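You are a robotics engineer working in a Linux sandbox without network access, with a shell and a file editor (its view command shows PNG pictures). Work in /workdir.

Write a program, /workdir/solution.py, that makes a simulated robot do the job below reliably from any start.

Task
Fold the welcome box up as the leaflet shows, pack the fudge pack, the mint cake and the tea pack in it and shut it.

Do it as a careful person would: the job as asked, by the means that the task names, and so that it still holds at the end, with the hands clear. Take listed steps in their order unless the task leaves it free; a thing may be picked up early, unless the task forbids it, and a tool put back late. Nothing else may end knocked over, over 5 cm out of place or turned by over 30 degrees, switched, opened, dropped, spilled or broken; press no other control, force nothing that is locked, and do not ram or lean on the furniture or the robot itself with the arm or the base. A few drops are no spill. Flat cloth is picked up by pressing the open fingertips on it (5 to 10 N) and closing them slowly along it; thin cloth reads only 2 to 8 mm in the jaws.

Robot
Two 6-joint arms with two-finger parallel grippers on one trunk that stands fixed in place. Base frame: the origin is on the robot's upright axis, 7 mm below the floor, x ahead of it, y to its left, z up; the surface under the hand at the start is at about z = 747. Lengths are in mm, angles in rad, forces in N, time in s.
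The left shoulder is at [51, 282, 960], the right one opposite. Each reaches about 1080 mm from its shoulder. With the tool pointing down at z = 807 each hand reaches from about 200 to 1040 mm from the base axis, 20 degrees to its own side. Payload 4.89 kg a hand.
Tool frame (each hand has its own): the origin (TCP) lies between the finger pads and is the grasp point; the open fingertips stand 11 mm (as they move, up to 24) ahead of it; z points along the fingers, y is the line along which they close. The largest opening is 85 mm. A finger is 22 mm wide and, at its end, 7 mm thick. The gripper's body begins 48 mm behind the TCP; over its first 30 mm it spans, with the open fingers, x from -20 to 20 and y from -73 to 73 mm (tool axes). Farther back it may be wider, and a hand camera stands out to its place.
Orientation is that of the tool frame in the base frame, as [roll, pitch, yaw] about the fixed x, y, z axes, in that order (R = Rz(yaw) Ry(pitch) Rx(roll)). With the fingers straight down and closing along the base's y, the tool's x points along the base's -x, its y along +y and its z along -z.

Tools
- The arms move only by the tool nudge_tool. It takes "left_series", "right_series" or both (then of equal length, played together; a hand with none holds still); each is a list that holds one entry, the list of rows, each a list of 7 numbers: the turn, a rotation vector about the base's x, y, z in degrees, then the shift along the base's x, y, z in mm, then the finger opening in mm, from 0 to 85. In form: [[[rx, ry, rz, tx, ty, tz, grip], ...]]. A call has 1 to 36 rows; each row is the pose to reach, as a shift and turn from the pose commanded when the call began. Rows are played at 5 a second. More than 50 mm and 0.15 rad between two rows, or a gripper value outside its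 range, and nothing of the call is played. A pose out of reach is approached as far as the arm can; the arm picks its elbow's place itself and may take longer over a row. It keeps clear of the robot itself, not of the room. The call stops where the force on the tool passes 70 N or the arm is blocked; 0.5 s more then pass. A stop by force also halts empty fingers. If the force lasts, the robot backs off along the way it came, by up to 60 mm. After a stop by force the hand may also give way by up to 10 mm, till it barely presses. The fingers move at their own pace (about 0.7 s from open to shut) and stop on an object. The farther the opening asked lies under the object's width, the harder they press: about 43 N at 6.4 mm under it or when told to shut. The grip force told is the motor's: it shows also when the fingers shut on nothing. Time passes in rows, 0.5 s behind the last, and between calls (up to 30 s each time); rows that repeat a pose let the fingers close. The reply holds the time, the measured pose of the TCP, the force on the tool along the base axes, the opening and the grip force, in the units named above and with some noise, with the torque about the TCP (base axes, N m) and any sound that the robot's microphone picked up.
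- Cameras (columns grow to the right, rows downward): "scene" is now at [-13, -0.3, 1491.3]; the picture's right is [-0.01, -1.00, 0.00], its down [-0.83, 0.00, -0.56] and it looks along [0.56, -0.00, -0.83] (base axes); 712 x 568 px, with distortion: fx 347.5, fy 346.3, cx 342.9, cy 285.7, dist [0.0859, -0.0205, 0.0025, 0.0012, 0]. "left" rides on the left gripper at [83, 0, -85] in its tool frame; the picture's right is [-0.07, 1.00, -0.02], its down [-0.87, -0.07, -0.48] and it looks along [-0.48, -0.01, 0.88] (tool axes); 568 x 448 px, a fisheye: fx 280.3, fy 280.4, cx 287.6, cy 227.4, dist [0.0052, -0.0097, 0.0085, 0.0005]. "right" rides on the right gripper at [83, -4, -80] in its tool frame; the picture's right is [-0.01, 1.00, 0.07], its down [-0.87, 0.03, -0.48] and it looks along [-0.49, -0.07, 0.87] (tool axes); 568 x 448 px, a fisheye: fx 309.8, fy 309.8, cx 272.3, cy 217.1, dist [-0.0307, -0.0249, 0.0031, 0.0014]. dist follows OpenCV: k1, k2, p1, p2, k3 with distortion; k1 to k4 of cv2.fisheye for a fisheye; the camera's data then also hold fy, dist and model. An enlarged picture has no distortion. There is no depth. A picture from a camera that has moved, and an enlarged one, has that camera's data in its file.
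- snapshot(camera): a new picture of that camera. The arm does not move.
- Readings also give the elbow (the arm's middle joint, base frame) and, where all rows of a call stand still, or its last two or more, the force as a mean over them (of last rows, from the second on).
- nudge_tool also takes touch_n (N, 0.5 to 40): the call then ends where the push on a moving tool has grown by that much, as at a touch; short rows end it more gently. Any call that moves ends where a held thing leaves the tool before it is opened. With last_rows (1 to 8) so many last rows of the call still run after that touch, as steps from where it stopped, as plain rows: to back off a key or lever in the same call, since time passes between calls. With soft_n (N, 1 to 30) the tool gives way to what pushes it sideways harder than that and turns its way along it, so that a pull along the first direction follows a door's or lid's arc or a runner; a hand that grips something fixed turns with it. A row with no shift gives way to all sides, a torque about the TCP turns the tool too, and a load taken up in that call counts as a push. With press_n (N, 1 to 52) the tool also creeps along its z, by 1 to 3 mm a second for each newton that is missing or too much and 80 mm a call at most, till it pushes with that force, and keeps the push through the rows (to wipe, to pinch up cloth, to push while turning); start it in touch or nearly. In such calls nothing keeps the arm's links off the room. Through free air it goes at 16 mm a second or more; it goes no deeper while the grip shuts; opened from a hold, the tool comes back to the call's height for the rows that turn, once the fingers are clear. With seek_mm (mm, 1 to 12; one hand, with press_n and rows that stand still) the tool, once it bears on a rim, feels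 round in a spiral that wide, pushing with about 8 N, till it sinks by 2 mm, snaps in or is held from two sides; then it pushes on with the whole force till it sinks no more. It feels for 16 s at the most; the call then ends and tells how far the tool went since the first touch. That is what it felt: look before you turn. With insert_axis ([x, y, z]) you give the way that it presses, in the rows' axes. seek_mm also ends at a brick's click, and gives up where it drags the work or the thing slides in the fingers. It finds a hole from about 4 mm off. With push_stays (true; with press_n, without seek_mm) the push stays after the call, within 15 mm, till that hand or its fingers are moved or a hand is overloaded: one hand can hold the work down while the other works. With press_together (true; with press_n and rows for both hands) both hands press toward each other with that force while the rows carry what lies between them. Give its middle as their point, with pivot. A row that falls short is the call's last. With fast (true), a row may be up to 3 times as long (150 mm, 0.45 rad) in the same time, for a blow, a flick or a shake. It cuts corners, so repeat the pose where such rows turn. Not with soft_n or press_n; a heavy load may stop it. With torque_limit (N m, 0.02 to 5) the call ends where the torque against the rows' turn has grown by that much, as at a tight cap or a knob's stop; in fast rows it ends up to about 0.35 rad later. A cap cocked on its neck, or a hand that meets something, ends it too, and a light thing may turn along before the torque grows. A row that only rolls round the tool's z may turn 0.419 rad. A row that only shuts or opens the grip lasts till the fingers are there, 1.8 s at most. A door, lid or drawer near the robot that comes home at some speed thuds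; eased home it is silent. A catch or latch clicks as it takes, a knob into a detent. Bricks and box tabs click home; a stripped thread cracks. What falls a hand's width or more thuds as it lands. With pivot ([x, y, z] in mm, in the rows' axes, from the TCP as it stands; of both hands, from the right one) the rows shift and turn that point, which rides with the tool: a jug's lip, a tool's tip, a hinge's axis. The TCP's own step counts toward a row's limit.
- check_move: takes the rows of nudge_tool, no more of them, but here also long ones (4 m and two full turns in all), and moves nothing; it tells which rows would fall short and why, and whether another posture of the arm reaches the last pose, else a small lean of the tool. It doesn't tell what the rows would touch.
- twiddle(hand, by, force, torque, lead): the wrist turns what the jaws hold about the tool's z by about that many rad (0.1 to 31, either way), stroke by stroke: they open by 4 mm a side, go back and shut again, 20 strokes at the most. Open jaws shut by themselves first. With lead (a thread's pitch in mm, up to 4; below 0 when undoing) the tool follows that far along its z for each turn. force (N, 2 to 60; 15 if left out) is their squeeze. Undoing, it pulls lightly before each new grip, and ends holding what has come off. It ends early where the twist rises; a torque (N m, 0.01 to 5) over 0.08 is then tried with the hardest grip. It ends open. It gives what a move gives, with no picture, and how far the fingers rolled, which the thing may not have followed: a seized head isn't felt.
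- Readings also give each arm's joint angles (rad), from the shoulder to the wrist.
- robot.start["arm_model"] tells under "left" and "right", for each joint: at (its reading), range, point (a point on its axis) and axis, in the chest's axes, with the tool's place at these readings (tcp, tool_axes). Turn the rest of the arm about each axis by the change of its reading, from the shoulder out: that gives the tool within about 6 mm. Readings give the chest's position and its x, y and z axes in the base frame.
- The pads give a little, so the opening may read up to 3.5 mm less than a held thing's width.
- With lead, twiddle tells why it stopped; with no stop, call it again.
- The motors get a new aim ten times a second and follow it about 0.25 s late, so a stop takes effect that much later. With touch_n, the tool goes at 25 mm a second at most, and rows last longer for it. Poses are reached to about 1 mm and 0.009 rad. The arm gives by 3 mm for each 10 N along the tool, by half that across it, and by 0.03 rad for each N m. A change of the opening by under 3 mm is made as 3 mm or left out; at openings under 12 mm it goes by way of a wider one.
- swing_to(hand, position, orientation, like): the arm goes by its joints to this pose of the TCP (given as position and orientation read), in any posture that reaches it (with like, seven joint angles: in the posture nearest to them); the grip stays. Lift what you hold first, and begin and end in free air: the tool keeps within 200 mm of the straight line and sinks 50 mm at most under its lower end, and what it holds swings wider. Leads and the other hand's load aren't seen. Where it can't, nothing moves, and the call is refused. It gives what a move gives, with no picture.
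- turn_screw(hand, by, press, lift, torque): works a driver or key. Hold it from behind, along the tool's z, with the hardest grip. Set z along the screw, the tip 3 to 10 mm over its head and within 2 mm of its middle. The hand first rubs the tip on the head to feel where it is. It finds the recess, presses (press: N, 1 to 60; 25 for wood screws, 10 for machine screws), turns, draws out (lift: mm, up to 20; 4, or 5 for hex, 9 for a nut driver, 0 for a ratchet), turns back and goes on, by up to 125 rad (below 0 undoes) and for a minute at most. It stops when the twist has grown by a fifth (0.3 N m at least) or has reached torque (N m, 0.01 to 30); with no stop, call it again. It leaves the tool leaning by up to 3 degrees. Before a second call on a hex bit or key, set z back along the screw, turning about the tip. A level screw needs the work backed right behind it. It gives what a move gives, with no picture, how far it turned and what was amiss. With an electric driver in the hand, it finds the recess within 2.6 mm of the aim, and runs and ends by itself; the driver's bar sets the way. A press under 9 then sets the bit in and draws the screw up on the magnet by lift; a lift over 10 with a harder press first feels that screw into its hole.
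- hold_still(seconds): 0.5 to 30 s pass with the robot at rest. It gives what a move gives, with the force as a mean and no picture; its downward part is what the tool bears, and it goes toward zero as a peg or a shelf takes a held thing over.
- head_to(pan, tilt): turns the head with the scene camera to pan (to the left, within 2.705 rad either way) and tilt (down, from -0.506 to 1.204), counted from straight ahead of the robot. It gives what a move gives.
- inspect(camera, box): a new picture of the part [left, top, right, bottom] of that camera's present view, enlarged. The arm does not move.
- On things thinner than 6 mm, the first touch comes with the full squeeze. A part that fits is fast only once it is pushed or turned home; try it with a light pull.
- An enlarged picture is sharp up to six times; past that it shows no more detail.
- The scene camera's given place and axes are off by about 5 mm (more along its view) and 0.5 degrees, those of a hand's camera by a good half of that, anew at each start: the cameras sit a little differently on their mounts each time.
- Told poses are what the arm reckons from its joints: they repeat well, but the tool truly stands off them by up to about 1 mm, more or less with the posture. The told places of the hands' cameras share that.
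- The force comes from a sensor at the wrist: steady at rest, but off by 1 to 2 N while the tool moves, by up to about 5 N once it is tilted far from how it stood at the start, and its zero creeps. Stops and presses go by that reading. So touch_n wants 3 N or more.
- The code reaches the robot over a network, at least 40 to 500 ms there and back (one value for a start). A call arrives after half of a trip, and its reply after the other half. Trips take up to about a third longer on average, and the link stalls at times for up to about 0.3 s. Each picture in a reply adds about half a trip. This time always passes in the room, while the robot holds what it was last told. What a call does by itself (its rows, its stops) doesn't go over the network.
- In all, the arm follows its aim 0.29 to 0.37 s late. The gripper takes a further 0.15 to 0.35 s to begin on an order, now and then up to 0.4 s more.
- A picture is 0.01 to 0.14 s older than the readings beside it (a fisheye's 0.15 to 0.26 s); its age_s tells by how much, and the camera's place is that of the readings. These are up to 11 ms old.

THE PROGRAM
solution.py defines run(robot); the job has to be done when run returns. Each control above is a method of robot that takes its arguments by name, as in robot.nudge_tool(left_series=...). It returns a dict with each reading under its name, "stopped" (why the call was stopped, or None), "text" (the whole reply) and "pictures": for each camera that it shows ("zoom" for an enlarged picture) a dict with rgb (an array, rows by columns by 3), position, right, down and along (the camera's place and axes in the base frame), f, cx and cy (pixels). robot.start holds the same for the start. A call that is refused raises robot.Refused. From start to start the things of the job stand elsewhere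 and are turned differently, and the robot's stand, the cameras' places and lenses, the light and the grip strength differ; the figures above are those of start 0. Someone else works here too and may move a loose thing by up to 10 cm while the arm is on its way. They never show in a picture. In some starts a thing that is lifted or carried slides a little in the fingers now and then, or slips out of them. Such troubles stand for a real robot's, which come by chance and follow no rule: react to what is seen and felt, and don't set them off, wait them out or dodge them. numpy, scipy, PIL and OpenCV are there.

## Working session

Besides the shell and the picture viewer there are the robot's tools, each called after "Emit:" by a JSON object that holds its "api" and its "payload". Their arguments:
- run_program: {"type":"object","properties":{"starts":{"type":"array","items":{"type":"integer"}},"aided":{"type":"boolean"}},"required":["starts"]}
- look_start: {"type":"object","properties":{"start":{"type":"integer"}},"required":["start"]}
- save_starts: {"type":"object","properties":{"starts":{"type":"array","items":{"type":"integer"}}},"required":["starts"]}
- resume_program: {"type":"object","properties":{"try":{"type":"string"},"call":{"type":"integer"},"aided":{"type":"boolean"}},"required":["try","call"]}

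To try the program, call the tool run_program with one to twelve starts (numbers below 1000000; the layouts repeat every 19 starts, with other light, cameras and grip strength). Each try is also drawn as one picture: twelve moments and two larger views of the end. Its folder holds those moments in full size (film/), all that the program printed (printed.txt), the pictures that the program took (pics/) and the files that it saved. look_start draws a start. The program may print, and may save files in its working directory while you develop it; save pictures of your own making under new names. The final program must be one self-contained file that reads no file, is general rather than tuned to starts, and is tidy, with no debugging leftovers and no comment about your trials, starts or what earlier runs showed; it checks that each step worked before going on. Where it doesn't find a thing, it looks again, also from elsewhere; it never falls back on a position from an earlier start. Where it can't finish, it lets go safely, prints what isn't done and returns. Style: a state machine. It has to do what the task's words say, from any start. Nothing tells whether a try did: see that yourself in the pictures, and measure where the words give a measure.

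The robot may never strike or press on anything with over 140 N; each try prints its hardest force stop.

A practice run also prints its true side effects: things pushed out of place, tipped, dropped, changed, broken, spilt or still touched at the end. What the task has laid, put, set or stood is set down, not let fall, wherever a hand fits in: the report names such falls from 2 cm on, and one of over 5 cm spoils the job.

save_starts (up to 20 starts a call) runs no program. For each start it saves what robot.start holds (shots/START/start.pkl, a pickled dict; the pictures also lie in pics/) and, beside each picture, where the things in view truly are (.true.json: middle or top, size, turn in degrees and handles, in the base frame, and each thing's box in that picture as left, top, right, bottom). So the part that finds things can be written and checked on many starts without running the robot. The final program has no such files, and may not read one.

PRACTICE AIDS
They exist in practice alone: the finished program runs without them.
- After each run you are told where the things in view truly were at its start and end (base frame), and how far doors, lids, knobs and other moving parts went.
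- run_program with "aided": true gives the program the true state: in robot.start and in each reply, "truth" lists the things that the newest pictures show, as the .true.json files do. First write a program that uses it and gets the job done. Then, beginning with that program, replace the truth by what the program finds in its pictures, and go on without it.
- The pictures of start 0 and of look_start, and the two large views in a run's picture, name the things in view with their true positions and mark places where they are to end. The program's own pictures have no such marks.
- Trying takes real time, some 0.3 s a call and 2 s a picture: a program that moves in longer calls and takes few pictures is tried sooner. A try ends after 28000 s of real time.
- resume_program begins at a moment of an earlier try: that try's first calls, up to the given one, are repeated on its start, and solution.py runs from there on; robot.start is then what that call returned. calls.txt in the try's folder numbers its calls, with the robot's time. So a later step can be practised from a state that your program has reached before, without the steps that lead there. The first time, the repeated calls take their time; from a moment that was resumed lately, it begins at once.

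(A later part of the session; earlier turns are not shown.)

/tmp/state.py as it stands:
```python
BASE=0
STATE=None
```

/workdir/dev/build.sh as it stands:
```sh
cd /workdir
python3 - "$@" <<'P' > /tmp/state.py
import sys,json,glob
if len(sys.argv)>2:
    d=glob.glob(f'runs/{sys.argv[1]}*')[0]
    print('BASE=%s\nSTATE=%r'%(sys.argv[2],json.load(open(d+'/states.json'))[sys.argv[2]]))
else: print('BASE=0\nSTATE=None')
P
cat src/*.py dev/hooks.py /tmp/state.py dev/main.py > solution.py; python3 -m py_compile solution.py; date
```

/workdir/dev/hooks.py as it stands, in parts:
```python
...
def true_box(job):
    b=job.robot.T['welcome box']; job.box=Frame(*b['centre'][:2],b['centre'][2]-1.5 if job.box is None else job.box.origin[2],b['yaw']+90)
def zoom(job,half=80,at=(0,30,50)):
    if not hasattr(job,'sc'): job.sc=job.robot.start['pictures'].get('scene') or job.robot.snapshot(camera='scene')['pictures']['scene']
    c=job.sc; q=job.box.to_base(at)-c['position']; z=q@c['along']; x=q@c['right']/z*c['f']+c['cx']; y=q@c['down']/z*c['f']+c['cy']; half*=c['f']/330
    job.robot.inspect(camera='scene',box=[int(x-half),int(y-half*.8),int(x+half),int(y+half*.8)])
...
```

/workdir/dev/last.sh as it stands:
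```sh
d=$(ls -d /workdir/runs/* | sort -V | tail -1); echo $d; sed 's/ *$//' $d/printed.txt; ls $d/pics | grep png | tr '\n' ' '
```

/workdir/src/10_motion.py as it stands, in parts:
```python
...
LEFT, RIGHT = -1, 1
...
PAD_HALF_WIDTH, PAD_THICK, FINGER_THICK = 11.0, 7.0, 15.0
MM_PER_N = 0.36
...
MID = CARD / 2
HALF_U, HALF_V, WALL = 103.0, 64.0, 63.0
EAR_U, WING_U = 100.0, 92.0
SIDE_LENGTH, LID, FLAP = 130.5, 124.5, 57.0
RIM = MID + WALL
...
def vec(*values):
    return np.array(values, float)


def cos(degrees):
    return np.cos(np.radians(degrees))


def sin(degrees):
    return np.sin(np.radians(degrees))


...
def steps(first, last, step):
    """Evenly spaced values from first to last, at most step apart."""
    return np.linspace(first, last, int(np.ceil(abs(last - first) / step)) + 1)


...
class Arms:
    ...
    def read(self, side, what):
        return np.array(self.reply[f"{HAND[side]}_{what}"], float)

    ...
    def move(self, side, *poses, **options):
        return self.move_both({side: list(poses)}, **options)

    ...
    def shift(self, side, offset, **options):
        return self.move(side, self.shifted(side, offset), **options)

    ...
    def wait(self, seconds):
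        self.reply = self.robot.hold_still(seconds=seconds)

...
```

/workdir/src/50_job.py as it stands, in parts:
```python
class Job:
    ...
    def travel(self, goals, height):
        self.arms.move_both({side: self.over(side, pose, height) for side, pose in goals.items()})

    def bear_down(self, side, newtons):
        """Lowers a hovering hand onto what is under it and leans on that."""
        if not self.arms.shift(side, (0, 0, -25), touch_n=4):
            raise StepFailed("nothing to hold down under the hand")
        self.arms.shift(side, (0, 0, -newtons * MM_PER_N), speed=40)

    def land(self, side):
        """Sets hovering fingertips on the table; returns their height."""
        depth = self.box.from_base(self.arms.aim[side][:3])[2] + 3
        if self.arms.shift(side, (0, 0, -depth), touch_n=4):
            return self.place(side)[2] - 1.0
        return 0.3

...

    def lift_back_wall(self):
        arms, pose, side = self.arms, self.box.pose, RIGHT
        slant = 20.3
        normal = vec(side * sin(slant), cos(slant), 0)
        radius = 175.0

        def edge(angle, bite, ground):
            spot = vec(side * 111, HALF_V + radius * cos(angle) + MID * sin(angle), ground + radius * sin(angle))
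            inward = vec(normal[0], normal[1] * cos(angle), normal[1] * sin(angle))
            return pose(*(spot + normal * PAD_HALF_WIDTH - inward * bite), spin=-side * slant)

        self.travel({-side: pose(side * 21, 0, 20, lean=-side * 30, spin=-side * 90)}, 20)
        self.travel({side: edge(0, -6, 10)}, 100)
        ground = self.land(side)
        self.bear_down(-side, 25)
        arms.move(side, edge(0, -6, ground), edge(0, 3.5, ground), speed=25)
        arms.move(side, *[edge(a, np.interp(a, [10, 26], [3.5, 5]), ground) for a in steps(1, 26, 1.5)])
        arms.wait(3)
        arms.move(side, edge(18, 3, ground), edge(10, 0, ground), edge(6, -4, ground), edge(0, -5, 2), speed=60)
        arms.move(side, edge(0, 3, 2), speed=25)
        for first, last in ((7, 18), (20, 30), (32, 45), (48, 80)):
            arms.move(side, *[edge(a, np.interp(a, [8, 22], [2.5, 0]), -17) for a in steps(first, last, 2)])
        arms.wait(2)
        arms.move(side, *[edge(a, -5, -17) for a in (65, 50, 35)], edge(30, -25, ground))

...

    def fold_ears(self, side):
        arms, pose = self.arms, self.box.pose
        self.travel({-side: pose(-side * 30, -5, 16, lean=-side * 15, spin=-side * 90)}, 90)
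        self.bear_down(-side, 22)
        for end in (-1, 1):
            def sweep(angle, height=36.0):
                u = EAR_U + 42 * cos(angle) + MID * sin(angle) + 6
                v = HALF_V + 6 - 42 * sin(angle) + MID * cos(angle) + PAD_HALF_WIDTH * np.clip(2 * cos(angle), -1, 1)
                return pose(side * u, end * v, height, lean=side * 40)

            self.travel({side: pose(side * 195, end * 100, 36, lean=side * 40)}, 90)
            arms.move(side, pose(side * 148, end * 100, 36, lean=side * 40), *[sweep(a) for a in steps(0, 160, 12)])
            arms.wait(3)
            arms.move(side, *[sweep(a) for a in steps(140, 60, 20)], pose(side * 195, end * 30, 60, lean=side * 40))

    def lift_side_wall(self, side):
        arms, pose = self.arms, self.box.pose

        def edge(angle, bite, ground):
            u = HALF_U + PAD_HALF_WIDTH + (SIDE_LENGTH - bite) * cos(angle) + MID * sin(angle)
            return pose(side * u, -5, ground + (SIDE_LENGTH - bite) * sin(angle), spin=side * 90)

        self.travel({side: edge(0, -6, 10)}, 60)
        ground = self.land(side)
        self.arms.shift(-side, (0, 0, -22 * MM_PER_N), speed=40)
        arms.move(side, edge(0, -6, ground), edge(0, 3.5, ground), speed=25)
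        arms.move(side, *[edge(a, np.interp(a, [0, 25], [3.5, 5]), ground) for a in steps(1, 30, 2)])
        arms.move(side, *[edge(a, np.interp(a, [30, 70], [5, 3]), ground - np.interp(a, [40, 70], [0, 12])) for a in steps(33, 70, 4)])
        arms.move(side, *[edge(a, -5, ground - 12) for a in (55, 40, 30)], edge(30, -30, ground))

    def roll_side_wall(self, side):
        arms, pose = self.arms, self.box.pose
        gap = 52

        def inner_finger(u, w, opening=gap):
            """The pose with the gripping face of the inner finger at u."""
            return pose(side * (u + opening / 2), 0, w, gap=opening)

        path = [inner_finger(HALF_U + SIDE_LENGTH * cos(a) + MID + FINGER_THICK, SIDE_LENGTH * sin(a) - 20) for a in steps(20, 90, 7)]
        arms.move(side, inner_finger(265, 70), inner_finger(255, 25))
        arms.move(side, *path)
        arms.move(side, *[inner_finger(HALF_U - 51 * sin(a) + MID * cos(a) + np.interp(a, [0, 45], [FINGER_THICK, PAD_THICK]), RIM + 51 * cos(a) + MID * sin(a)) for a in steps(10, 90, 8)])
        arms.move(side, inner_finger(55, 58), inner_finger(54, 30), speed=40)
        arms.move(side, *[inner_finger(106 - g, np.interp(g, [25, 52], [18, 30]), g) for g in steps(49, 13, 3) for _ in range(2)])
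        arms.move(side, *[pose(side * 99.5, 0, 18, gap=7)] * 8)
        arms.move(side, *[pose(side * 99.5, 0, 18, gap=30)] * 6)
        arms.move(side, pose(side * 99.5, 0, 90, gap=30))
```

```bash
cd /workdir
python3 - <<'E'
p='src/50_job.py'; s=open(p).read()
a=s.index("    def lift_back_wall")
b=s.index("    def fold_ears")
s=s[:a]+'''    def pry_lid(self):
        arms, pose, side = self.arms, self.box.pose, RIGHT
        slant, radius = 20.3, 112.0
        normal = vec(side * sin(slant), cos(slant), 0)

        def edge(angle, bite, ground):
            spot = vec(side * 111, HALF_V + WALL + radius * cos(angle) + MID * sin(angle), ground + radius * sin(angle))
            inward = vec(normal[0], normal[1] * cos(angle), normal[1] * sin(angle))
            return pose(*(spot + normal * PAD_HALF_WIDTH - inward * bite), spin=-side * slant)

        self.travel({-side: pose(side * 30, 25, 20, lean=-side * 30, spin=-side * 90)}, 20)
        self.travel({side: edge(0, -6, 10)}, 100)
        ground = self.land(side)
        self.bear_down(-side, 28)
        arms.move(side, edge(0, -6, ground), edge(0, 4, ground), speed=25)
        arms.move(side, *[edge(a, 4, ground) for a in steps(1, 36, 2)])
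        arms.wait(2)
        arms.move(side, edge(24, 3, ground), edge(14, 0, ground), edge(12, -8, ground), edge(0, -8, 60), speed=80)

    def lift_back_wall(self):
        arms, pose, side = self.arms, self.box.pose, RIGHT

        def hook(u, v, w):
            return pose(side * (u - 30), v, w + 30, lean=side * 45, gap=85)

        self.travel({side: hook(158, 208, 6)}, 70)
        arms.move(side, hook(142, 208, 6), hook(132, 208, 12), speed=40)
        for first, last in ((10, 25), (28, 40), (43, 62)):
            arms.move(side, *[hook(132, HALF_V + PAD_HALF_WIDTH + 133 * cos(a), 133 * sin(a) - 12) for a in steps(first, last, 3)])
        arms.wait(2)
        arms.move(side, *[hook(132, HALF_V + PAD_HALF_WIDTH + 133 * cos(a), 133 * sin(a) - 12) for a in (50, 40, 30)])
        arms.move(side, hook(235, 190, 55))

    def stand_back_wall(self):
        arms, pose, side = self.arms, self.box.pose, RIGHT
        length = WALL + LID + FLAP
        path = [pose(0, HALF_V + PAD_HALF_WIDTH + length * cos(a), length * sin(a) - 25) for a in steps(26, 112, 6)]
        for angle, reach in ((118, 170), (122, 110), (126, 50), (134, 48), (141, 48)):
            path.append(pose(0, HALF_V + PAD_HALF_WIDTH + reach * cos(angle) + MID * sin(angle),
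                             MID + reach * sin(angle) - MID * cos(angle) + 2, pitch=-12))
        self.travel({-side: pose(-side * 140, -10, 20, lean=-side * 35, spin=-side * 90)}, 25)
        self.travel({side: path[0]}, 210)
        self.bear_down(-side, 28)
        arms.move(side, *path[:8])
        arms.move(side, *path[8:-5])
        arms.move(side, *path[-5:])
        arms.wait(8)
        arms.move(side, pose(0, 60, 52, pitch=-20), pose(0, 120, 60, pitch=-20), pose(0, 220, 120))

'''+s[b:]
open(p,'w').write(s)
E
cat > dev/main.py <<'E'
def main(j):
    j.pry_lid(); true_box(j); j.lift_back_wall(); true_box(j); zoom(j,110); j.stand_back_wall(); true_box(j); zoom(j)
E
sh dev/build.sh 019 11
```

```text
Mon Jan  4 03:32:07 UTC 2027
```

Emit:
{"api": "resume_program", "payload": {"try": "019_start4", "call": 11, "aided": true}}

```text
start 4: the program ran to its end; ended at 101 s after 29 calls; force stops 0; side effects: welcome box left side is still touched; picture: runs/020_start4/film.png
truly, at the start (base frame, mm): welcome box middle [524.0, -20.0, 732.0], turned -80.0 degrees; fudge pack middle [486.0, 320.0, 741.0], turned -117.0 degrees; welcome box inside top [528.0, -19.0, 733.0], turned -80.0 degrees; mint cake middle [655.0, -340.0, 738.0], turned -30.0 degrees; tea pack middle [831.0, -216.0, 742.0], turned -159.0 degrees; welcome box left back ear middle [596.0, 123.0, 732.0], turned to 0.0 degrees (shut 90.0, open 0.0); welcome box left inner wall middle [490.0, 181.0, 732.0], turned to 0.0 degrees (shut 90.0, open 0.0); welcome box left wall top middle [496.0, 148.0, 732.0], turned to 0.0 degrees (shut 90.0, open 0.0); welcome box left outer wall middle [502.0, 113.0, 732.0], turned to 0.0 degrees (shut 90.0, open 0.0); welcome box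 left lid wing middle [693.0, 126.0, 732.0], turned to 0.0 degrees (shut 90.0, open 0.0); welcome box right inner wall middle [558.0, -221.0, 732.0], turned to 0.0 degrees (shut 90.0, open 0.0); welcome box right wall top middle [553.0, -187.0, 732.0], turned to 0.0 degrees (shut 90.0, open 0.0); welcome box back wall middle [619.0, -4.0, 732.0], turned to -0.0 degrees (shut 90.0, open 0.0); welcome box left front ear middle [410.0, 91.0, 732.0], turned to -0.0 degrees (shut 90.0, open 0.0); welcome box lid middle [711.0, 12.0, 732.0], turned to 0.0 degrees (shut 90.0, open 0.0); welcome box right outer wall middle [547.0, -153.0, 732.0], turned to 0.0 degrees (shut 90.0, open 0.0)
truly, at the end (base frame, mm): welcome box middle [525.0, -20.0, 732.0], turned -81.0 degrees; fudge pack middle [486.0, 320.0, 741.0], turned -117.0 degrees; welcome box inside top [529.0, -19.0, 734.0], turned -81.0 degrees; mint cake middle [655.0, -340.0, 738.0], turned -30.0 degrees; tea pack middle [831.0, -216.0, 742.0], turned -159.0 degrees; welcome box left wall top middle [497.0, 148.0, 732.0], turned to 0.4 degrees (shut 90.0, open 0.0); welcome box left outer wall middle [503.0, 114.0, 732.0], turned to -0.0 degrees (shut 90.0, open 0.0); welcome box left inner wall middle [492.0, 182.0, 732.0], turned to -0.0 degrees (shut 90.0, open 0.0); welcome box left front ear middle [436.0, 96.0, 762.0], turned to -1.0 degrees (shut 90.0, open 0.0); welcome box left back ear middle [597.0, 123.0, 732.0], turned to 0.0 degrees (shut 90.0, open 0.0); welcome box tuck flap middle [800.0, 26.0, 754.0], turned to -0.0 degrees (shut 90.0, open 0.0); welcome box lid middle [711.0, 11.0, 741.0], turned to 8.2 degrees (shut 90.0, open 0.0); welcome box front wall middle [457.0, -31.0, 763.0],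 turned to 81.5 degrees (shut 90.0, open 0.0); welcome box right lid wing middle [731.0, -102.0, 747.0], turned to 13.9 degrees (shut 90.0, open 0.0); welcome box left lid wing middle [694.0, 125.0, 741.0], turned to -0.0 degrees (shut 90.0, open 0.0); welcome box back wall middle [620.0, -4.0, 732.0], turned to -0.0 degrees (shut 90.0, open 0.0)
truly, parts that move: welcome box left back ear turns from 90 (shut) to 0 (open) degrees: 0 at the start, 0 to 0 on the way, 0 at the end; welcome box left inner wall turns from 90 (shut) to 0 (open) degrees: 0 at the start, 0 to 0 on the way, -0 at the end; welcome box left wall top turns from 90 (shut) to 0 (open) degrees: 0 at the start, 0 to 0.4 on the way, 0.4 at the end; welcome box left outer wall turns from 90 (shut) to 0 (open) degrees: 0 at the start, 0 to 0 on the way, -0 at the end; welcome box left lid wing turns from 90 (shut) to 0 (open) degrees: 0 at the start, 0 to 0 on the way, -0 at the end; welcome box right inner wall turns from 90 (shut) to 0 (open) degrees: 0 at the start, 0 to 0 on the way, -0 at the end; welcome box right wall top turns from 90 (shut) to 0 (open) degrees: 0 at the start, 0 to 0 on the way, -0 at the end; welcome box back wall turns from 90 (shut) to 0 (open) degrees: -0 at the start, -0 to 13.9 on the way, -0 at the end
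```

```bash
cd /workdir && sh dev/last.sh
```

```text
/workdir/runs/020_start4
12 37s travel l(30,25,20.5) F(-1,1,2) RFe=-1
13 40s travel r(117,256,9.3) F(-1,0,0)
14 41s land r(117,256,-0.3) F(0,-0,1)
15 43s bear_down l(30,25,8.1) F(-1,0,3)
16 44s bear_down l(30,25,7.6) F(-4,-5,25)
17 46s pry_lid r(115,249,0.3) F(2,12,0)
18 50s pry_lid r(115,230,65.8) F(5,11,4) @525,-20,732,9,t0 B=3 Rwing=6 lid=29
19 53s pry_lid hold B=2 lid=30
20 55s pry_lid r(118,256,60.5) F(-1,-0,-0) B=0 Rwing=1 lid=12
21 58s travel r(128,207,36.6) F(-1,1,-1)
22 59s lift_back_wall r(103,207,42.7) F(2,2,-3) B=2 Rwing=5
23 61s lift_back_wall r(102,195,74.1) F(1,1,-5) B=10 Rwing=12 lid=19
24 63s lift_back_wall r(102,176,103.8) F(-0,2,-4) B=14 Rwing=31 lid=23
25 66s lift_back_wall r(101,137,135.6) F(-0,1,-2) B=-0 Rwing=14 lid=8
26 68s lift_back_wall hold
27 70s lift_back_wall r(102,189,85.0) F(-0,1,-2)
28 73s lift_back_wall r(204,189,85.1) F(0,0,-2)
29 0s _run_module_as_main snap  taken
30 0s _run_module_as_main insp
31 75s travel l(-140,-10,19.6) F(-0,1,2) @525,-19,732,9,t0
32 79s travel r(-0,294,82.6) F(-1,0,0)
33 81s bear_down l(-140,-10,8.9) F(-1,2,3) @525,-20,732,9,t0
34 82s bear_down l(-140,-10,8.2) F(-2,-3,30)
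35 85s stand_back_wall r(-0,174,198.3) F(-1,-0,0)
36 88s stand_back_wall r(-0,-16,201.7) F(-1,1,0)
37 90s stand_back_wall r(0,39,34.6) F(-0,-0,-0)
38 98s stand_back_wall hold
39 101s stand_back_wall r(-0,220,120.2) F(-0,-0,-1)
40 0s _run_module_as_main insp

040_scene.png 041_zoom.png 054_zoom.png 
```

```bash
cd /workdir && python3 - <<'E'
p='src/50_job.py'; s=open(p).read()
a=s.index("    def lift_back_wall")
b=s.index("    def stand_back_wall")
s=s[:a]+'''    def lift_back_wall(self):
        arms, pose, side = self.arms, self.box.pose, RIGHT
        slant, chord = 20.3, 172.0

        def edge(angle, clear=0.0):
            v = HALF_V + chord * cos(angle) + MID * sin(angle) + PAD_HALF_WIDTH * cos(slant) + clear
            return pose(side * 115, v, chord * sin(angle) - np.interp(angle, [20, 60], [14, 20]), spin=-side * slant * cos(angle),
                        lean=side * np.interp(angle, [15, 50], [0, 20]))

        self.travel({side: edge(7, 8)}, 20)
        arms.move(side, edge(7), speed=30)
        for first, last in ((8, 18), (20, 30), (32, 45), (48, 80)):
            arms.move(side, *[edge(a) for a in steps(first, last, 2.5)])
        arms.wait(2)
        arms.move(side, *[edge(a) for a in (65, 50, 35)], edge(35, 15) + vec(*self.box.axes @ vec(side * 60, 0, 20), 0, 0, 0, 0))

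'''+s[b:]
open(p,'w').write(s)
E
cat > dev/main.py <<'E'
def main(j):
    j.lift_back_wall(); true_box(j); zoom(j,110); j.stand_back_wall(); true_box(j); zoom(j)
E
sh dev/build.sh 020 20
```

```text
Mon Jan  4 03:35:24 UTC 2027
```

Emit:
{"api": "resume_program", "payload": {"try": "020_start4", "call": 20, "aided": true}}

```text
start 4: the program ran to its end; ended at 99 s after 20 calls; force stops 0; side effects: welcome box left side is still touched; picture: runs/021_start4/film.png
truly, at the start (base frame, mm): welcome box middle [524.0, -20.0, 732.0], turned -80.0 degrees; fudge pack middle [486.0, 320.0, 741.0], turned -117.0 degrees; welcome box inside top [528.0, -19.0, 733.0], turned -80.0 degrees; mint cake middle [655.0, -340.0, 738.0], turned -30.0 degrees; tea pack middle [831.0, -216.0, 742.0], turned -159.0 degrees; welcome box left back ear middle [596.0, 123.0, 732.0], turned to 0.0 degrees (shut 90.0, open 0.0); welcome box left inner wall middle [490.0, 181.0, 732.0], turned to 0.0 degrees (shut 90.0, open 0.0); welcome box left wall top middle [496.0, 148.0, 732.0], turned to 0.0 degrees (shut 90.0, open 0.0); welcome box left outer wall middle [502.0, 113.0, 732.0], turned to 0.0 degrees (shut 90.0, open 0.0); welcome box left lid wing middle [693.0, 126.0, 732.0], turned to 0.0 degrees (shut 90.0, open 0.0); welcome box right inner wall middle [558.0, -221.0, 732.0], turned to 0.0 degrees (shut 90.0, open 0.0); welcome box right wall top middle [553.0, -187.0, 732.0], turned to 0.0 degrees (shut 90.0, open 0.0); welcome box back wall middle [619.0, -4.0, 732.0], turned to -0.0 degrees (shut 90.0, open 0.0); welcome box left front ear middle [410.0, 91.0, 732.0], turned to -0.0 degrees (shut 90.0, open 0.0); welcome box lid middle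 [711.0, 12.0, 732.0], turned to 0.0 degrees (shut 90.0, open 0.0); welcome box right outer wall middle [547.0, -153.0, 732.0], turned to 0.0 degrees (shut 90.0, open 0.0)
truly, at the end (base frame, mm): welcome box middle [525.0, -20.0, 732.0], turned -81.0 degrees; fudge pack middle [486.0, 320.0, 741.0], turned -117.0 degrees; welcome box inside top [529.0, -19.0, 733.0], turned -81.0 degrees; mint cake middle [655.0, -340.0, 738.0], turned -30.0 degrees; tea pack middle [831.0, -216.0, 742.0], turned -159.0 degrees; welcome box left wall top middle [498.0, 148.0, 732.0], turned to 0.4 degrees (shut 90.0, open 0.0); welcome box left outer wall middle [503.0, 114.0, 732.0], turned to -0.0 degrees (shut 90.0, open 0.0); welcome box left inner wall middle [492.0, 182.0, 732.0], turned to -0.0 degrees (shut 90.0, open 0.0); welcome box left front ear middle [436.0, 96.0, 762.0], turned to -1.0 degrees (shut 90.0, open 0.0); welcome box left back ear middle [573.0, 118.0, 762.0], turned to -1.4 degrees (shut 90.0, open 0.0); welcome box left lid wing middle [566.0, 104.0, 856.0], turned to 0.0 degrees (shut 90.0, open 0.0); welcome box lid middle [585.0, -10.0, 855.0], turned to 22.8 degrees (shut 90.0, open 0.0); welcome box front wall middle [457.0, -31.0, 763.0], turned to 81.5 degrees (shut 90.0, open 0.0); welcome box back wall middle [593.0, -9.0, 763.0], turned to 80.4 degrees (shut 90.0, open 0.0); welcome box tuck flap middle [564.0, -13.0, 943.0], turned to 0.7 degrees (shut 90.0, open 0.0); welcome box right lid wing middle [602.0, -124.0, 856.0], turned to 1.1 degrees (shut 90.0, open 0.0)
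truly, parts that move: welcome box left back ear turns from 90 (shut) to 0 (open) degrees: 0 at the start, -1.5 to 0 on the way, -1.4 at the end; welcome box left inner wall turns from 90 (shut) to 0 (open) degrees: 0 at the start, 0 to 0 on the way, -0 at the end; welcome box left wall top turns from 90 (shut) to 0 (open) degrees: 0 at the start, 0 to 0.4 on the way, 0.4 at the end; welcome box left outer wall turns from 90 (shut) to 0 (open) degrees: 0 at the start, 0 to 0 on the way, -0 at the end; welcome box left lid wing turns from 90 (shut) to 0 (open) degrees: 0 at the start, 0 to 0 on the way, 0 at the end; welcome box right inner wall turns from 90 (shut) to 0 (open) degrees: 0 at the start, 0 to 0 on the way, 0 at the end; welcome box right wall top turns from 90 (shut) to 0 (open) degrees: 0 at the start, 0 to 0 on the way, -0 at the end; welcome box back wall turns from 90 (shut) to 0 (open) degrees: -0 at the start, -0 to 135.4 on the way, 80.4 at the end
```

```bash
cd /workdir && sh dev/last.sh
```

```text
/workdir/runs/021_start4
21 57s travel r(115,253,7.4) F(-1,0,1)
22 58s lift_back_wall r(115,246,8.4) F(-1,5,0)
23 60s lift_back_wall r(115,238,39.8) F(-0,2,-1) B=6 Rwing=2 lid=19
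24 61s lift_back_wall r(115,224,71.5) F(-1,2,-1) B=12 Rwing=4 lid=26
25 64s lift_back_wall r(115,197,104.8) F(-1,3,-1) B=21 Rwing=5 lid=34
26 67s lift_back_wall r(115,105,149.9) F(-1,2,-1) B=51 lid=44
27 70s lift_back_wall hold
28 72s lift_back_wall r(174,230,103.5) F(-1,1,-1) B=22 LFe=-1 Rwing=1 lid=21
29 0s _run_module_as_main snap  taken
30 0s _run_module_as_main insp
31 74s travel l(-140,-10,20.2) F(-1,1,2)
32 77s travel r(-0,295,82.9) F(-0,-0,-0)
33 79s bear_down l(-140,-10,8.9) F(-1,1,4)
34 80s bear_down l(-140,-10,8.1) F(-1,-4,30)
35 83s stand_back_wall r(0,173,199.4) F(-1,2,0) B=41 flap=1 lid=33
36 85s stand_back_wall r(0,-17,202.7) F(-0,1,1) B=84 lid=42
37 88s stand_back_wall r(0,40,36.5) F(-0,2,4) B=135 lid=23
38 96s stand_back_wall hold B=135 LBe=-2 RBe=-2
39 98s stand_back_wall r(0,220,121.5) F(-0,-0,-0) B=80
40 0s _run_module_as_main insp

042_scene.png 043_zoom.png 056_zoom.png 
```

```bash
cd /workdir
python3 - <<'E'
p='src/50_job.py'; s=open(p).read()
a=s.index("    def lift_back_wall")
b=s.index("    def fold_ears")
s=s[:a]+'''    def wing_edge(self, side, angle, overlap, clear=0.0):
        """The finger behind the far edge of a wing while the lid stands at this angle."""
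        v = HALF_V + WING_CHORD * cos(angle) + MID * sin(angle) + PAD_HALF_WIDTH * cos(WING_SLANT) + clear
        return self.box.pose(side * 115, v, WING_CHORD * sin(angle) - overlap, spin=-side * WING_SLANT * max(cos(angle), 0),
                             lean=side * np.interp(angle, [15, 50], [0, 20]))

    def lift_back_wall(self, side=RIGHT):
        arms = self.arms
        arms.move(side, self.wing_edge(side, 7, 19, 9), self.wing_edge(side, 7, 19), speed=40)
        for first, last in ((8, 30), (32, 45), (48, 75)):
            arms.move(side, *[self.wing_edge(side, a, np.interp(a, [20, 75], [19, 12])) for a in steps(first, last, 2.5)])
        arms.wait(2)
        arms.move(side, *[self.wing_edge(side, a, 15) for a in (62, 50, 38)], self.wing_edge(side, 24, 22))

    def stand_back_wall(self, side=RIGHT):
        arms, pose = self.arms, self.box.pose
        path = [self.wing_edge(side, a, np.interp(a, [40, 90], [22, 16])) for a in steps(26, 112, 6)]
        for u, angle, reach, lean in ((90, 118, 150, 15), (50, 122, 110, 8), (10, 126, 50, 0), (10, 134, 48, 0), (10, 141, 48, 0)):
            path.append(pose(side * u, HALF_V + PAD_HALF_WIDTH + reach * cos(angle) + MID * sin(angle),
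                             MID + reach * sin(angle) - MID * cos(angle) + 2, pitch=-12, lean=side * lean))
        self.travel({-side: pose(-side * 140, -5, 20, lean=-side * 35, spin=-side * 90)}, 25)
        self.bear_down(-side, 28)
        arms.move(side, *path[:8])
        arms.move(side, *path[8:-5])
        arms.move(side, *path[-5:])
        arms.wait(8)

'''+s[b:]
s=s.replace('''        slant, radius = 20.3, 112.0
''','''        slant, radius = WING_SLANT, 112.0
''').replace("edge(12, -8, ground), edge(0, -8, 60), speed=80)","edge(12, -8, ground), speed=80)")
s="WING_SLANT, WING_CHORD = 20.3, 172.0\n"+s
open(p,'w').write(s)
E
cat > dev/main.py <<'E'
def main(j):
    A=j.arms; P=j.box.pose
    j.lift_back_wall(); j.stand_back_wall()
    A.move(RIGHT, P(0, 60, 52, pitch=-20), P(0, 120, 60, pitch=-20), P(0, 150, 90))
    true_box(j); zoom(j)
    A.move(RIGHT,P(240,150,90),P(240,0,90))
    j.fold_ears(RIGHT); true_box(j); zoom(j)
E
sh dev/build.sh 020 20
```

```text
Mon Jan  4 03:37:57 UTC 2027
```

Emit:
{"api": "resume_program", "payload": {"try": "020_start4", "call": 20, "aided": true}}

```text
start 4: the program ran to its end; ended at 126 s after 29 calls; force stops 0; side effects: welcome box is still touched; picture: runs/022_start4/film.png
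truly, at the start (base frame, mm): welcome box middle [524.0, -20.0, 732.0], turned -80.0 degrees; fudge pack middle [486.0, 320.0, 741.0], turned -117.0 degrees; welcome box inside top [528.0, -19.0, 733.0], turned -80.0 degrees; mint cake middle [655.0, -340.0, 738.0], turned -30.0 degrees; tea pack middle [831.0, -216.0, 742.0], turned -159.0 degrees; welcome box left back ear middle [596.0, 123.0, 732.0], turned to 0.0 degrees (shut 90.0, open 0.0); welcome box left inner wall middle [490.0, 181.0, 732.0], turned to 0.0 degrees (shut 90.0, open 0.0); welcome box left wall top middle [496.0, 148.0, 732.0], turned to 0.0 degrees (shut 90.0, open 0.0); welcome box left outer wall middle [502.0, 113.0, 732.0], turned to 0.0 degrees (shut 90.0, open 0.0); welcome box left lid wing middle [693.0, 126.0, 732.0], turned to 0.0 degrees (shut 90.0, open 0.0); welcome box right inner wall middle [558.0, -221.0, 732.0], turned to 0.0 degrees (shut 90.0, open 0.0); welcome box right wall top middle [553.0, -187.0, 732.0], turned to 0.0 degrees (shut 90.0, open 0.0); welcome box back wall middle [619.0, -4.0, 732.0], turned to -0.0 degrees (shut 90.0, open 0.0); welcome box left front ear middle [410.0, 91.0, 732.0], turned to -0.0 degrees (shut 90.0, open 0.0); welcome box lid middle [711.0, 12.0, 732.0], turned to 0.0 degrees (shut 90.0, open 0.0); welcome box right outer wall middle [547.0, -153.0, 732.0], turned to 0.0 degrees (shut 90.0, open 0.0)
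truly, at the end (base frame, mm): welcome box middle [529.0, -16.0, 732.0], turned -78.0 degrees; fudge pack middle [486.0, 320.0, 741.0], turned -117.0 degrees; welcome box inside top [533.0, -16.0, 733.0], turned -78.0 degrees; mint cake middle [655.0, -340.0, 738.0], turned -30.0 degrees; tea pack middle [831.0, -216.0, 742.0], turned -159.0 degrees; welcome box front wall middle [457.0, -31.0, 762.0], turned to 73.1 degrees (shut 90.0, open 0.0); welcome box right inner wall middle [570.0, -216.0, 732.0], turned to -0.0 degrees (shut 90.0, open 0.0); welcome box back wall middle [602.0, -2.0, 762.0], turned to 71.3 degrees (shut 90.0, open 0.0); welcome box right wall top middle [563.0, -183.0, 732.0], turned to -0.0 degrees (shut 90.0, open 0.0); welcome box left outer wall middle [502.0, 116.0, 732.0], turned to 0.7 degrees (shut 90.0, open 0.0); welcome box right outer wall middle [556.0, -149.0, 732.0], turned to 0.0 degrees (shut 90.0, open 0.0); welcome box left front ear middle [431.0, 95.0, 761.0], turned to -1.0 degrees (shut 90.0, open 0.0); welcome box right back ear middle [596.0, -110.0, 770.0], turned to 80.0 degrees (shut 90.0, open 0.0); welcome box left back ear middle [576.0, 124.0, 760.0], turned to -1.1 degrees (shut 90.0, open 0.0); welcome box right lid wing middle [615.0, -104.0, 856.0], turned to 61.2 degrees (shut 90.0, open 0.0); welcome box right front ear middle [505.0, -125.0, 769.0], turned to 87.5 degrees (shut 90.0, open 0.0)
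truly, parts that move: welcome box left back ear turns from 90 (shut) to 0 (open) degrees: 0 at the start, -3.1 to 0 on the way, -1.1 at the end; welcome box left inner wall turns from 90 (shut) to 0 (open) degrees: 0 at the start, 0 to 0 on the way, -0 at the end; welcome box left wall top turns from 90 (shut) to 0 (open) degrees: 0 at the start, 0 to 0.4 on the way, 0.4 at the end; welcome box left outer wall turns from 90 (shut) to 0 (open) degrees: 0 at the start, 0 to 0.7 on the way, 0.7 at the end; welcome box left lid wing turns from 90 (shut) to 0 (open) degrees: 0 at the start, 0 to 0 on the way, 0 at the end; welcome box right inner wall turns from 90 (shut) to 0 (open) degrees: 0 at the start, 0 to 0 on the way, -0 at the end; welcome box right wall top turns from 90 (shut) to 0 (open) degrees: 0 at the start, 0 to 0 on the way, -0 at the end; welcome box back wall turns from 90 (shut) to 0 (open) degrees: -0 at the start, -0 to 136.6 on the way, 71.3 at the end
```

```bash
cd /workdir && sh dev/last.sh
```

```text
/workdir/runs/022_start4
21 58s lift_back_wall r(115,246,3.3) F(-1,5,1)
22 61s lift_back_wall r(115,224,68.8) F(-0,3,-1) B=12 Rwing=4 lid=26
23 63s lift_back_wall r(115,197,106.2) F(0,3,-2) B=22 Rwing=5 lid=32
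24 66s lift_back_wall r(115,120,154.6) F(-0,3,-0) B=53 lid=33
25 69s lift_back_wall hold
26 71s lift_back_wall r(114,232,48.6) F(0,-0,-0) B=20 Rwing=1 lid=13
27 73s travel l(-140,-5,19.5) F(-1,1,2) @525,-19,732,9,t0 LFe=-1
28 74s bear_down l(-140,-5,8.9) F(-0,1,3) @525,-20,732,9,t0
29 75s bear_down l(-140,-5,8.4) F(-1,-4,29)
30 78s stand_back_wall r(115,145,139.1) F(0,2,-1) Rwing=4 lid=25
31 80s stand_back_wall r(115,11,144.2) F(-0,2,0) lid=28
32 82s stand_back_wall r(10,40,36.9) F(2,3,3) @526,-19,732,10,t0 B=136 LBe=-1 RBe=-1 Rwing=1 lid=16
33 91s stand_back_wall hold B=137 LBe=-3 RBe=-3
34 93s _run_module_as_main r(-0,150,90.8) F(-0,-0,-0) B=82 LBe=-1
35 0s _run_module_as_main snap  taken
36 0s _run_module_as_main insp
37 96s _run_module_as_main r(241,-7,90.0) F(-1,0,1)
38 99s travel l(-30,-5,16.5) F(-1,0,1) B=80
39 100s bear_down l(-30,-5,5.5) F(-1,1,2)
40 101s bear_down l(-30,-5,5.0) F(-3,-3,19)
41 104s travel r(194,-100,36.5) F(0,0,-1)
42 108s fold_ears r(66,-43,36.4) F(1,1,-1) F=73 RBe=-1 RFe=153
43 111s fold_ears hold
44 114s fold_ears r(194,-31,60.2) F(0,-0,-2) RFe=88
45 116s travel r(195,100,36.3) F(-0,1,-1)
46 120s fold_ears r(66,43,36.4) F(3,-0,-0) @529,-16,732,12,t0 B=67 RBe=141 Rwing=109 lid=16
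47 124s fold_ears hold
48 126s fold_ears r(194,29,60.6) F(-1,1,-2) B=71 RBe=80 Rwing=61
49 0s _run_module_as_main insp

051_scene.png 052_zoom.png 069_zoom.png 
```

```bash
cd /workdir
python3 - <<'E'
p='src/50_job.py'; s=open(p).read()
a=s.index("        for end in (-1, 1):")
b=s.index("    def lift_side_wall")
s=s[:a]+'''        for end in (-1, 1):
            def finger(u, v, w=22.0):
                return pose(side * u, end * v, w, lean=side * 55, pitch=max(0, 8 * end))

            def sweep(angle):
                return finger(EAR_U + 42 * cos(angle) + MID * sin(angle) + 5,
                              HALF_V + 4 - 42 * sin(angle) + MID * cos(angle) + PAD_HALF_WIDTH * np.clip(2 * cos(angle), -1, 1))

            self.travel({side: finger(180, 95)}, 30)
            arms.move(side, finger(147, 95), *[sweep(a) for a in steps(0, 165, 12)])
            arms.wait(1.5)
            arms.move(side, *[sweep(a) for a in steps(140, 80, 20)], finger(180, 20, 30))

'''+s[b:]
a=s.index("    def lift_side_wall")
b=s.index("    def roll_side_wall")
s=s[:a]+'''    def lift_side_wall(self, side):
        arms, pose = self.arms, self.box.pose

        def edge(angle, bite, ground):
            u = HALF_U + PAD_HALF_WIDTH + (SIDE_LENGTH - bite) * cos(angle) + MID * sin(angle)
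            return pose(side * u, 0, ground + (SIDE_LENGTH - bite) * sin(angle), spin=side * 90)

        self.travel({side: edge(0, -6, 10)}, 40)
        ground = self.land(side)
        self.arms.shift(-side, (0, 0, -26 * MM_PER_N), speed=40)
        arms.move(side, edge(0, -6, ground), edge(0, 3.5, ground), speed=25)
        arms.move(side, *[edge(a, 3.5, ground) for a in steps(1, 20, 2)])
        arms.move(side, *[edge(a, 3.5, ground) for a in steps(22, 40, 2)])
        arms.wait(1.5)
        arms.move(side, edge(28, 3, ground), edge(16, 0, ground), edge(14, -8, ground), speed=80)

'''+s[b:]
open(p,'w').write(s)
E
cat > dev/main.py <<'E'
def main(j):
    A=j.arms; P=j.box.pose
    A.move(RIGHT,P(240,150,90),P(240,0,90))
    j.fold_ears(RIGHT); true_box(j); zoom(j); j.lift_side_wall(RIGHT); zoom(j)
E
sh dev/build.sh 022 36
```

```text
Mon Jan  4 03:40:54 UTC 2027
```

Emit:
{"api": "resume_program", "payload": {"try": "022_start4", "call": 36, "aided": true}}

```text
start 4: the program ran to its end; ended at 141 s after 23 calls; force stops 0; side effects: welcome box is still touched; picture: runs/023_start4/film.png
truly, at the start (base frame, mm): welcome box middle [524.0, -20.0, 732.0], turned -80.0 degrees; fudge pack middle [486.0, 320.0, 741.0], turned -117.0 degrees; welcome box inside top [528.0, -19.0, 733.0], turned -80.0 degrees; mint cake middle [655.0, -340.0, 738.0], turned -30.0 degrees; tea pack middle [831.0, -216.0, 742.0], turned -159.0 degrees; welcome box left back ear middle [596.0, 123.0, 732.0], turned to 0.0 degrees (shut 90.0, open 0.0); welcome box left inner wall middle [490.0, 181.0, 732.0], turned to 0.0 degrees (shut 90.0, open 0.0); welcome box left wall top middle [496.0, 148.0, 732.0], turned to 0.0 degrees (shut 90.0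, open 0.0); welcome box left outer wall middle [502.0, 113.0, 732.0], turned to 0.0 degrees (shut 90.0, open 0.0); welcome box left lid wing middle [693.0, 126.0, 732.0], turned to 0.0 degrees (shut 90.0, open 0.0); welcome box right inner wall middle [558.0, -221.0, 732.0], turned to 0.0 degrees (shut 90.0, open 0.0); welcome box right wall top middle [553.0, -187.0, 732.0], turned to 0.0 degrees (shut 90.0, open 0.0); welcome box back wall middle [619.0, -4.0, 732.0], turned to -0.0 degrees (shut 90.0, open 0.0); welcome box left front ear middle [410.0, 91.0, 732.0], turned to -0.0 degrees (shut 90.0, open 0.0); welcome box lid middle [711.0, 12.0, 732.0], turned to 0.0 degrees (shut 90.0, open 0.0); welcome box right outer wall middle [547.0, -153.0, 732.0], turned to 0.0 degrees (shut 90.0, open 0.0)
truly, at the end (base frame, mm): welcome box middle [526.0, -19.0, 732.0], turned -80.0 degrees; fudge pack middle [486.0, 320.0, 741.0], turned -117.0 degrees; welcome box inside top [530.0, -18.0, 733.0], turned -80.0 degrees; mint cake middle [655.0, -340.0, 738.0], turned -30.0 degrees; tea pack middle [831.0, -216.0, 742.0], turned -159.0 degrees; welcome box right inner wall middle [561.0, -220.0, 734.0], turned to 0.3 degrees (shut 90.0, open 0.0); welcome box front wall middle [454.0, -31.0, 762.0], turned to 72.6 degrees (shut 90.0, open 0.0); welcome box back wall middle [599.0, -6.0, 762.0], turned to 72.4 degrees (shut 90.0, open 0.0); welcome box right wall top middle [555.0, -186.0, 733.0], turned to 0.1 degrees (shut 90.0, open 0.0); welcome box left outer wall middle [504.0, 114.0, 732.0], turned to 0.0 degrees (shut 90.0, open 0.0); welcome box left front ear middle [432.0, 95.0, 761.0], turned to -1.0 degrees (shut 90.0, open 0.0); welcome box left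 back ear middle [577.0, 120.0, 761.0], turned to -1.1 degrees (shut 90.0, open 0.0); welcome box right outer wall middle [549.0, -152.0, 732.0], turned to 0.8 degrees (shut 90.0, open 0.0); welcome box lid middle [610.0, -4.0, 855.0], turned to 16.1 degrees (shut 90.0, open 0.0); welcome box left wall top middle [498.0, 149.0, 732.0], turned to 0.4 degrees (shut 90.0, open 0.0); welcome box right front ear middle [499.0, -125.0, 769.0], turned to 89.1 degrees (shut 90.0, open 0.0)
truly, parts that move: welcome box left back ear turns from 90 (shut) to 0 (open) degrees: 0 at the start, -3.1 to 0 on the way, -1.1 at the end; welcome box left inner wall turns from 90 (shut) to 0 (open) degrees: 0 at the start, 0 to 0 on the way, -0 at the end; welcome box left wall top turns from 90 (shut) to 0 (open) degrees: 0 at the start, 0 to 0.4 on the way, 0.4 at the end; welcome box left outer wall turns from 90 (shut) to 0 (open) degrees: 0 at the start, 0 to 0.2 on the way, 0 at the end; welcome box left lid wing turns from 90 (shut) to 0 (open) degrees: 0 at the start, 0 to 0 on the way, 0 at the end; welcome box right inner wall turns from 90 (shut) to 0 (open) degrees: 0 at the start, 0 to 12.5 on the way, 0.3 at the end; welcome box right wall top turns from 90 (shut) to 0 (open) degrees: 0 at the start, 0 to 13.1 on the way, 0.1 at the end; welcome box back wall turns from 90 (shut) to 0 (open) degrees: -0 at the start, -0 to 136.6 on the way, 72.4 at the end
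```

```bash
cd /workdir && sh dev/last.sh
```

```text
/workdir/runs/023_start4
37 96s _run_module_as_main r(240,-0,91.0) F(-1,1,0) RFe=-1
38 99s travel l(-30,-5,15.8) F(-1,0,1) B=80
39 100s bear_down l(-30,-5,5.5) F(-1,1,2)
40 101s bear_down l(-30,-5,5.0) F(-3,-3,20)
41 104s travel r(180,-96,22.6) F(-1,0,-2)
42 108s fold_ears r(65,-45,22.6) F(1,1,-3) F=73 RBe=-1 RFe=160
43 110s fold_ears hold
44 112s fold_ears r(180,-21,30.9) F(-1,0,-2) RFe=89
45 114s travel r(179,95,22.6) F(-1,0,-1)
46 118s fold_ears r(65,44,22.7) F(0,-1,-2) B=72 RBe=158
47 120s fold_ears hold
48 122s fold_ears r(180,19,30.8) F(-1,-0,-2) RBe=88
49 0s _run_module_as_main snap  taken
50 0s _run_module_as_main insp
51 127s travel r(250,-1,10.5) F(-0,-0,1)
52 128s land r(250,-1,-0.1) F(-1,0,0)
53 130s lift_side_wall l(-30,-4,5.0) F(-4,-4,25)
54 131s lift_side_wall r(245,-1,-0.1) F(12,-1,2)
55 134s lift_side_wall r(235,-0,42.2) F(4,-0,1) Rinner=12 Router=7 Rtop=13
56 137s lift_side_wall r(212,-0,80.3) F(-1,0,-0) Rinner=0 Router=1 Rtop=0
57 139s lift_side_wall hold
58 141s lift_side_wall r(248,-1,32.2) F(-1,-0,0)
59 0s _run_module_as_main insp

053_zoom.png 070_scene.png 071_zoom.png 082_zoom.png 
```

```bash
cd /workdir && python3 - <<'E'
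p='src/50_job.py'; s=open(p).read()
a=s.index("    def lift_side_wall")
s=s[:a]+'''    def pry_side_wall(self, side):
        arms, pose = self.arms, self.box.pose
        radius = 64.5

        def edge(angle, bite, ground):
            u = HALF_U + SIDE_LENGTH - radius + PAD_HALF_WIDTH + (radius - bite) * cos(angle) + MID * sin(angle)
            return pose(side * u, 0, ground + (radius - bite) * sin(angle) + MID * (1 - cos(angle)), spin=side * 90)

        self.travel({side: edge(0, -6, 10)}, 40)
        ground = self.land(side)
        self.arms.shift(-side, (0, 0, -34 * MM_PER_N), speed=40)
        arms.move(side, edge(0, -6, ground), edge(0, 5.5, ground), speed=25)
        arms.move(side, *[edge(a, 5.5, ground) for a in steps(2, 28, 3)])
        arms.move(side, *[edge(a, np.interp(a, [35, 60], [5.5, 4]), ground) for a in steps(31, 60, 3)])
        arms.wait(1.5)
        arms.move(side, edge(45, 2, ground), edge(30, -1, ground), edge(20, -10, ground), speed=80)

    def roll_side_wall(self, side):
        arms, pose = self.arms, self.box.pose
        gap = 52

        def inner_finger(u, w, opening=gap):
            """The pose with the gripping face of the inner finger at u."""
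            return pose(side * (u + opening / 2), 0, w, gap=opening)

        def edge(angle):
            return inner_finger(HALF_U + 127 * cos(angle) + MID + FINGER_THICK, max(2, 127 * sin(angle) - 20))

        arms.move(side, inner_finger(262, 25))
        arms.move(side, inner_finger(255, 2), edge(10))
        for first, last in ((12, 30), (33, 60), (64, 90)):
            arms.move(side, *[edge(a) for a in steps(first, last, 4)])
        for first, last in ((10, 45), (50, 90)):
            arms.move(side, *[inner_finger(HALF_U - 51 * sin(a) + MID * cos(a) + np.interp(a, [0, 45], [FINGER_THICK, PAD_THICK]), RIM + 51 * cos(a) + MID * sin(a)) for a in steps(first, last, 8)])
        zoom(self)
        arms.move(side, inner_finger(55, 58), inner_finger(54, 45), speed=40)
        arms.move(side, inner_finger(54, 30), speed=40)
        for first, last in ((49, 37), (34, 25), (22, 13)):
            arms.move(side, *[inner_finger(106 - g, np.interp(g, [25, 52], [18, 30]), g) for g in steps(first, last, 3) for _ in range(2)])
        arms.move(side, *[pose(side * 99.5, 0, 18, gap=7)] * 8)
        arms.move(side, *[pose(side * 99.5, 0, 18, gap=30)] * 6)
        arms.move(side, pose(side * 99.5, 0, 90, gap=30))
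'''
open(p,'w').write(s)
E
cat > dev/main.py <<'E'
def main(j):
    A=j.arms; P=j.box.pose
    j.pry_side_wall(RIGHT); j.roll_side_wall(RIGHT); zoom(j)
E
sh dev/build.sh 023 50
```

```text
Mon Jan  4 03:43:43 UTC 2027
```

Emit:
{"api": "resume_program", "payload": {"try": "023_start4", "call": 50, "aided": true}}

```text
start 4: the program ran to its end; ended at 173 s after 26 calls; force stops 0; side effects: welcome box is still touched; picture: runs/024_start4/film.png
truly, at the start (base frame, mm): welcome box middle [524.0, -20.0, 732.0], turned -80.0 degrees; fudge pack middle [486.0, 320.0, 741.0], turned -117.0 degrees; welcome box inside top [528.0, -19.0, 733.0], turned -80.0 degrees; mint cake middle [655.0, -340.0, 738.0], turned -30.0 degrees; tea pack middle [831.0, -216.0, 742.0], turned -159.0 degrees; welcome box left back ear middle [596.0, 123.0, 732.0], turned to 0.0 degrees (shut 90.0, open 0.0); welcome box left inner wall middle [490.0, 181.0, 732.0], turned to 0.0 degrees (shut 90.0, open 0.0); welcome box left wall top middle [496.0, 148.0, 732.0], turned to 0.0 degrees (shut 90.0, open 0.0); welcome box left outer wall middle [502.0, 113.0, 732.0], turned to 0.0 degrees (shut 90.0, open 0.0); welcome box left lid wing middle [693.0, 126.0, 732.0], turned to 0.0 degrees (shut 90.0, open 0.0); welcome box right inner wall middle [558.0, -221.0, 732.0], turned to 0.0 degrees (shut 90.0, open 0.0); welcome box right wall top middle [553.0, -187.0, 732.0], turned to 0.0 degrees (shut 90.0, open 0.0); welcome box back wall middle [619.0, -4.0, 732.0], turned to -0.0 degrees (shut 90.0, open 0.0); welcome box left front ear middle [410.0, 91.0, 732.0], turned to -0.0 degrees (shut 90.0, open 0.0); welcome box lid middle [711.0, 12.0, 732.0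], turned to 0.0 degrees (shut 90.0, open 0.0); welcome box right outer wall middle [547.0, -153.0, 732.0], turned to 0.0 degrees (shut 90.0, open 0.0)
truly, at the end (base frame, mm): welcome box middle [527.0, -18.0, 732.0], turned -80.0 degrees; fudge pack middle [486.0, 320.0, 741.0], turned -117.0 degrees; welcome box inside top [531.0, -17.0, 733.0], turned -80.0 degrees; mint cake middle [655.0, -340.0, 738.0], turned -30.0 degrees; tea pack middle [831.0, -216.0, 742.0], turned -159.0 degrees; welcome box front wall middle [455.0, -30.0, 762.0], turned to 72.6 degrees (shut 90.0, open 0.0); welcome box back wall middle [599.0, -6.0, 762.0], turned to 72.4 degrees (shut 90.0, open 0.0); welcome box right front ear middle [499.0, -125.0, 769.0], turned to 89.1 degrees (shut 90.0, open 0.0); welcome box right lid wing middle [629.0, -118.0, 856.0], turned to 1.2 degrees (shut 90.0, open 0.0); welcome box right back ear middle [589.0, -110.0, 769.0], turned to 87.5 degrees (shut 90.0, open 0.0); welcome box left outer wall middle [504.0, 115.0, 732.0], turned to 0.0 degrees (shut 90.0, open 0.0); welcome box left front ear middle [433.0, 96.0, 761.0], turned to -1.0 degrees (shut 90.0, open 0.0); welcome box right outer wall middle [550.0, -151.0, 732.0], turned to 0.5 degrees (shut 90.0, open 0.0); welcome box left back ear middle [578.0, 121.0, 761.0], turned to -1.1 degrees (shut 90.0, open 0.0); welcome box right wall top middle [556.0, -185.0, 733.0], turned to 1.1 degrees (shut 90.0, open 0.0); welcome box lid middle [610.0, -4.0, 855.0], turned to 16.1 degrees (shut 90.0, open 0.0)
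truly, parts that move: welcome box left back ear turns from 90 (shut) to 0 (open) degrees: 0 at the start, -1.1 to 0 on the way, -1.1 at the end; welcome box left inner wall turns from 90 (shut) to 0 (open) degrees: 0 at the start, 0 to 0 on the way, -0 at the end; welcome box left wall top turns from 90 (shut) to 0 (open) degrees: 0 at the start, 0 to 0.4 on the way, 0.4 at the end; welcome box left outer wall turns from 90 (shut) to 0 (open) degrees: 0 at the start, 0 to 0 on the way, 0 at the end; welcome box left lid wing turns from 90 (shut) to 0 (open) degrees: 0 at the start, 0 to 0 on the way, 0 at the end; welcome box right inner wall turns from 90 (shut) to 0 (open) degrees: 0 at the start, 0 to 52.1 on the way, 25.6 at the end; welcome box right wall top turns from 90 (shut) to 0 (open) degrees: 0 at the start, 0 to 12.5 on the way, 1.1 at the end; welcome box back wall turns from 90 (shut) to 0 (open) degrees: -0 at the start, -0 to 82.2 on the way, 72.4 at the end
```

```bash
cd /workdir && sh dev/last.sh
```

```text
/workdir/runs/024_start4
51 127s travel r(251,-1,10.8) F(-1,-0,1) lid=16
52 128s land r(251,-0,-0.2) F(-0,-0,1)
53 129s pry_side_wall l(-30,-4,4.8) F(-4,-5,30)
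54 131s pry_side_wall r(244,-0,-0.1) F(14,-1,3) @526,-18,732,10,t0
55 134s pry_side_wall r(238,-1,28.6) F(15,1,5) Rinner=14 Rtop=12
56 137s pry_side_wall r(214,-0,54.5) F(6,1,8) Rinner=51 Rtop=10
57 139s pry_side_wall hold @527,-18,732,10,t0 Rinner=52 Rtop=9
58 141s pry_side_wall r(250,-1,24.3) F(-0,0,0) Rinner=26 Rtop=1
59 144s roll_side_wall r(288,-1,24.9) F(-1,1,0)
60 145s roll_side_wall r(270,-1,2.2) F(0,-0,0)
61 147s roll_side_wall r(255,-1,44.0) F(-0,0,-0)
62 149s roll_side_wall r(209,-0,90.3) F(-0,-0,-0)
63 152s roll_side_wall r(145,-1,107.2) F(0,0,0)
64 154s roll_side_wall r(101,-1,101.7) F(0,0,0)
65 156s roll_side_wall r(85,-1,65.8) F(-0,0,0)
66 0s roll_side_wall snap  taken
67 0s roll_side_wall insp
68 158s roll_side_wall r(79,-1,45.2) F(-0,0,1)
69 159s roll_side_wall r(80,-1,29.9) F(-1,0,1)
70 162s roll_side_wall r(87,-0,23.6) F(-1,0,0)
71 164s roll_side_wall r(93,-1,17.9) F(-1,1,0)
72 166s roll_side_wall r(99,-1,18.2) F(-1,0,-0)
73 169s roll_side_wall r(99,-1,18.3) F(-0,-0,-0)
74 171s roll_side_wall r(99,-0,18.2) F(-1,0,-0)
75 172s roll_side_wall r(99,-1,90.8) F(-1,0,0)
76 0s _run_module_as_main insp

073_zoom.png 093_scene.png 094_zoom.png 104_zoom.png 
```

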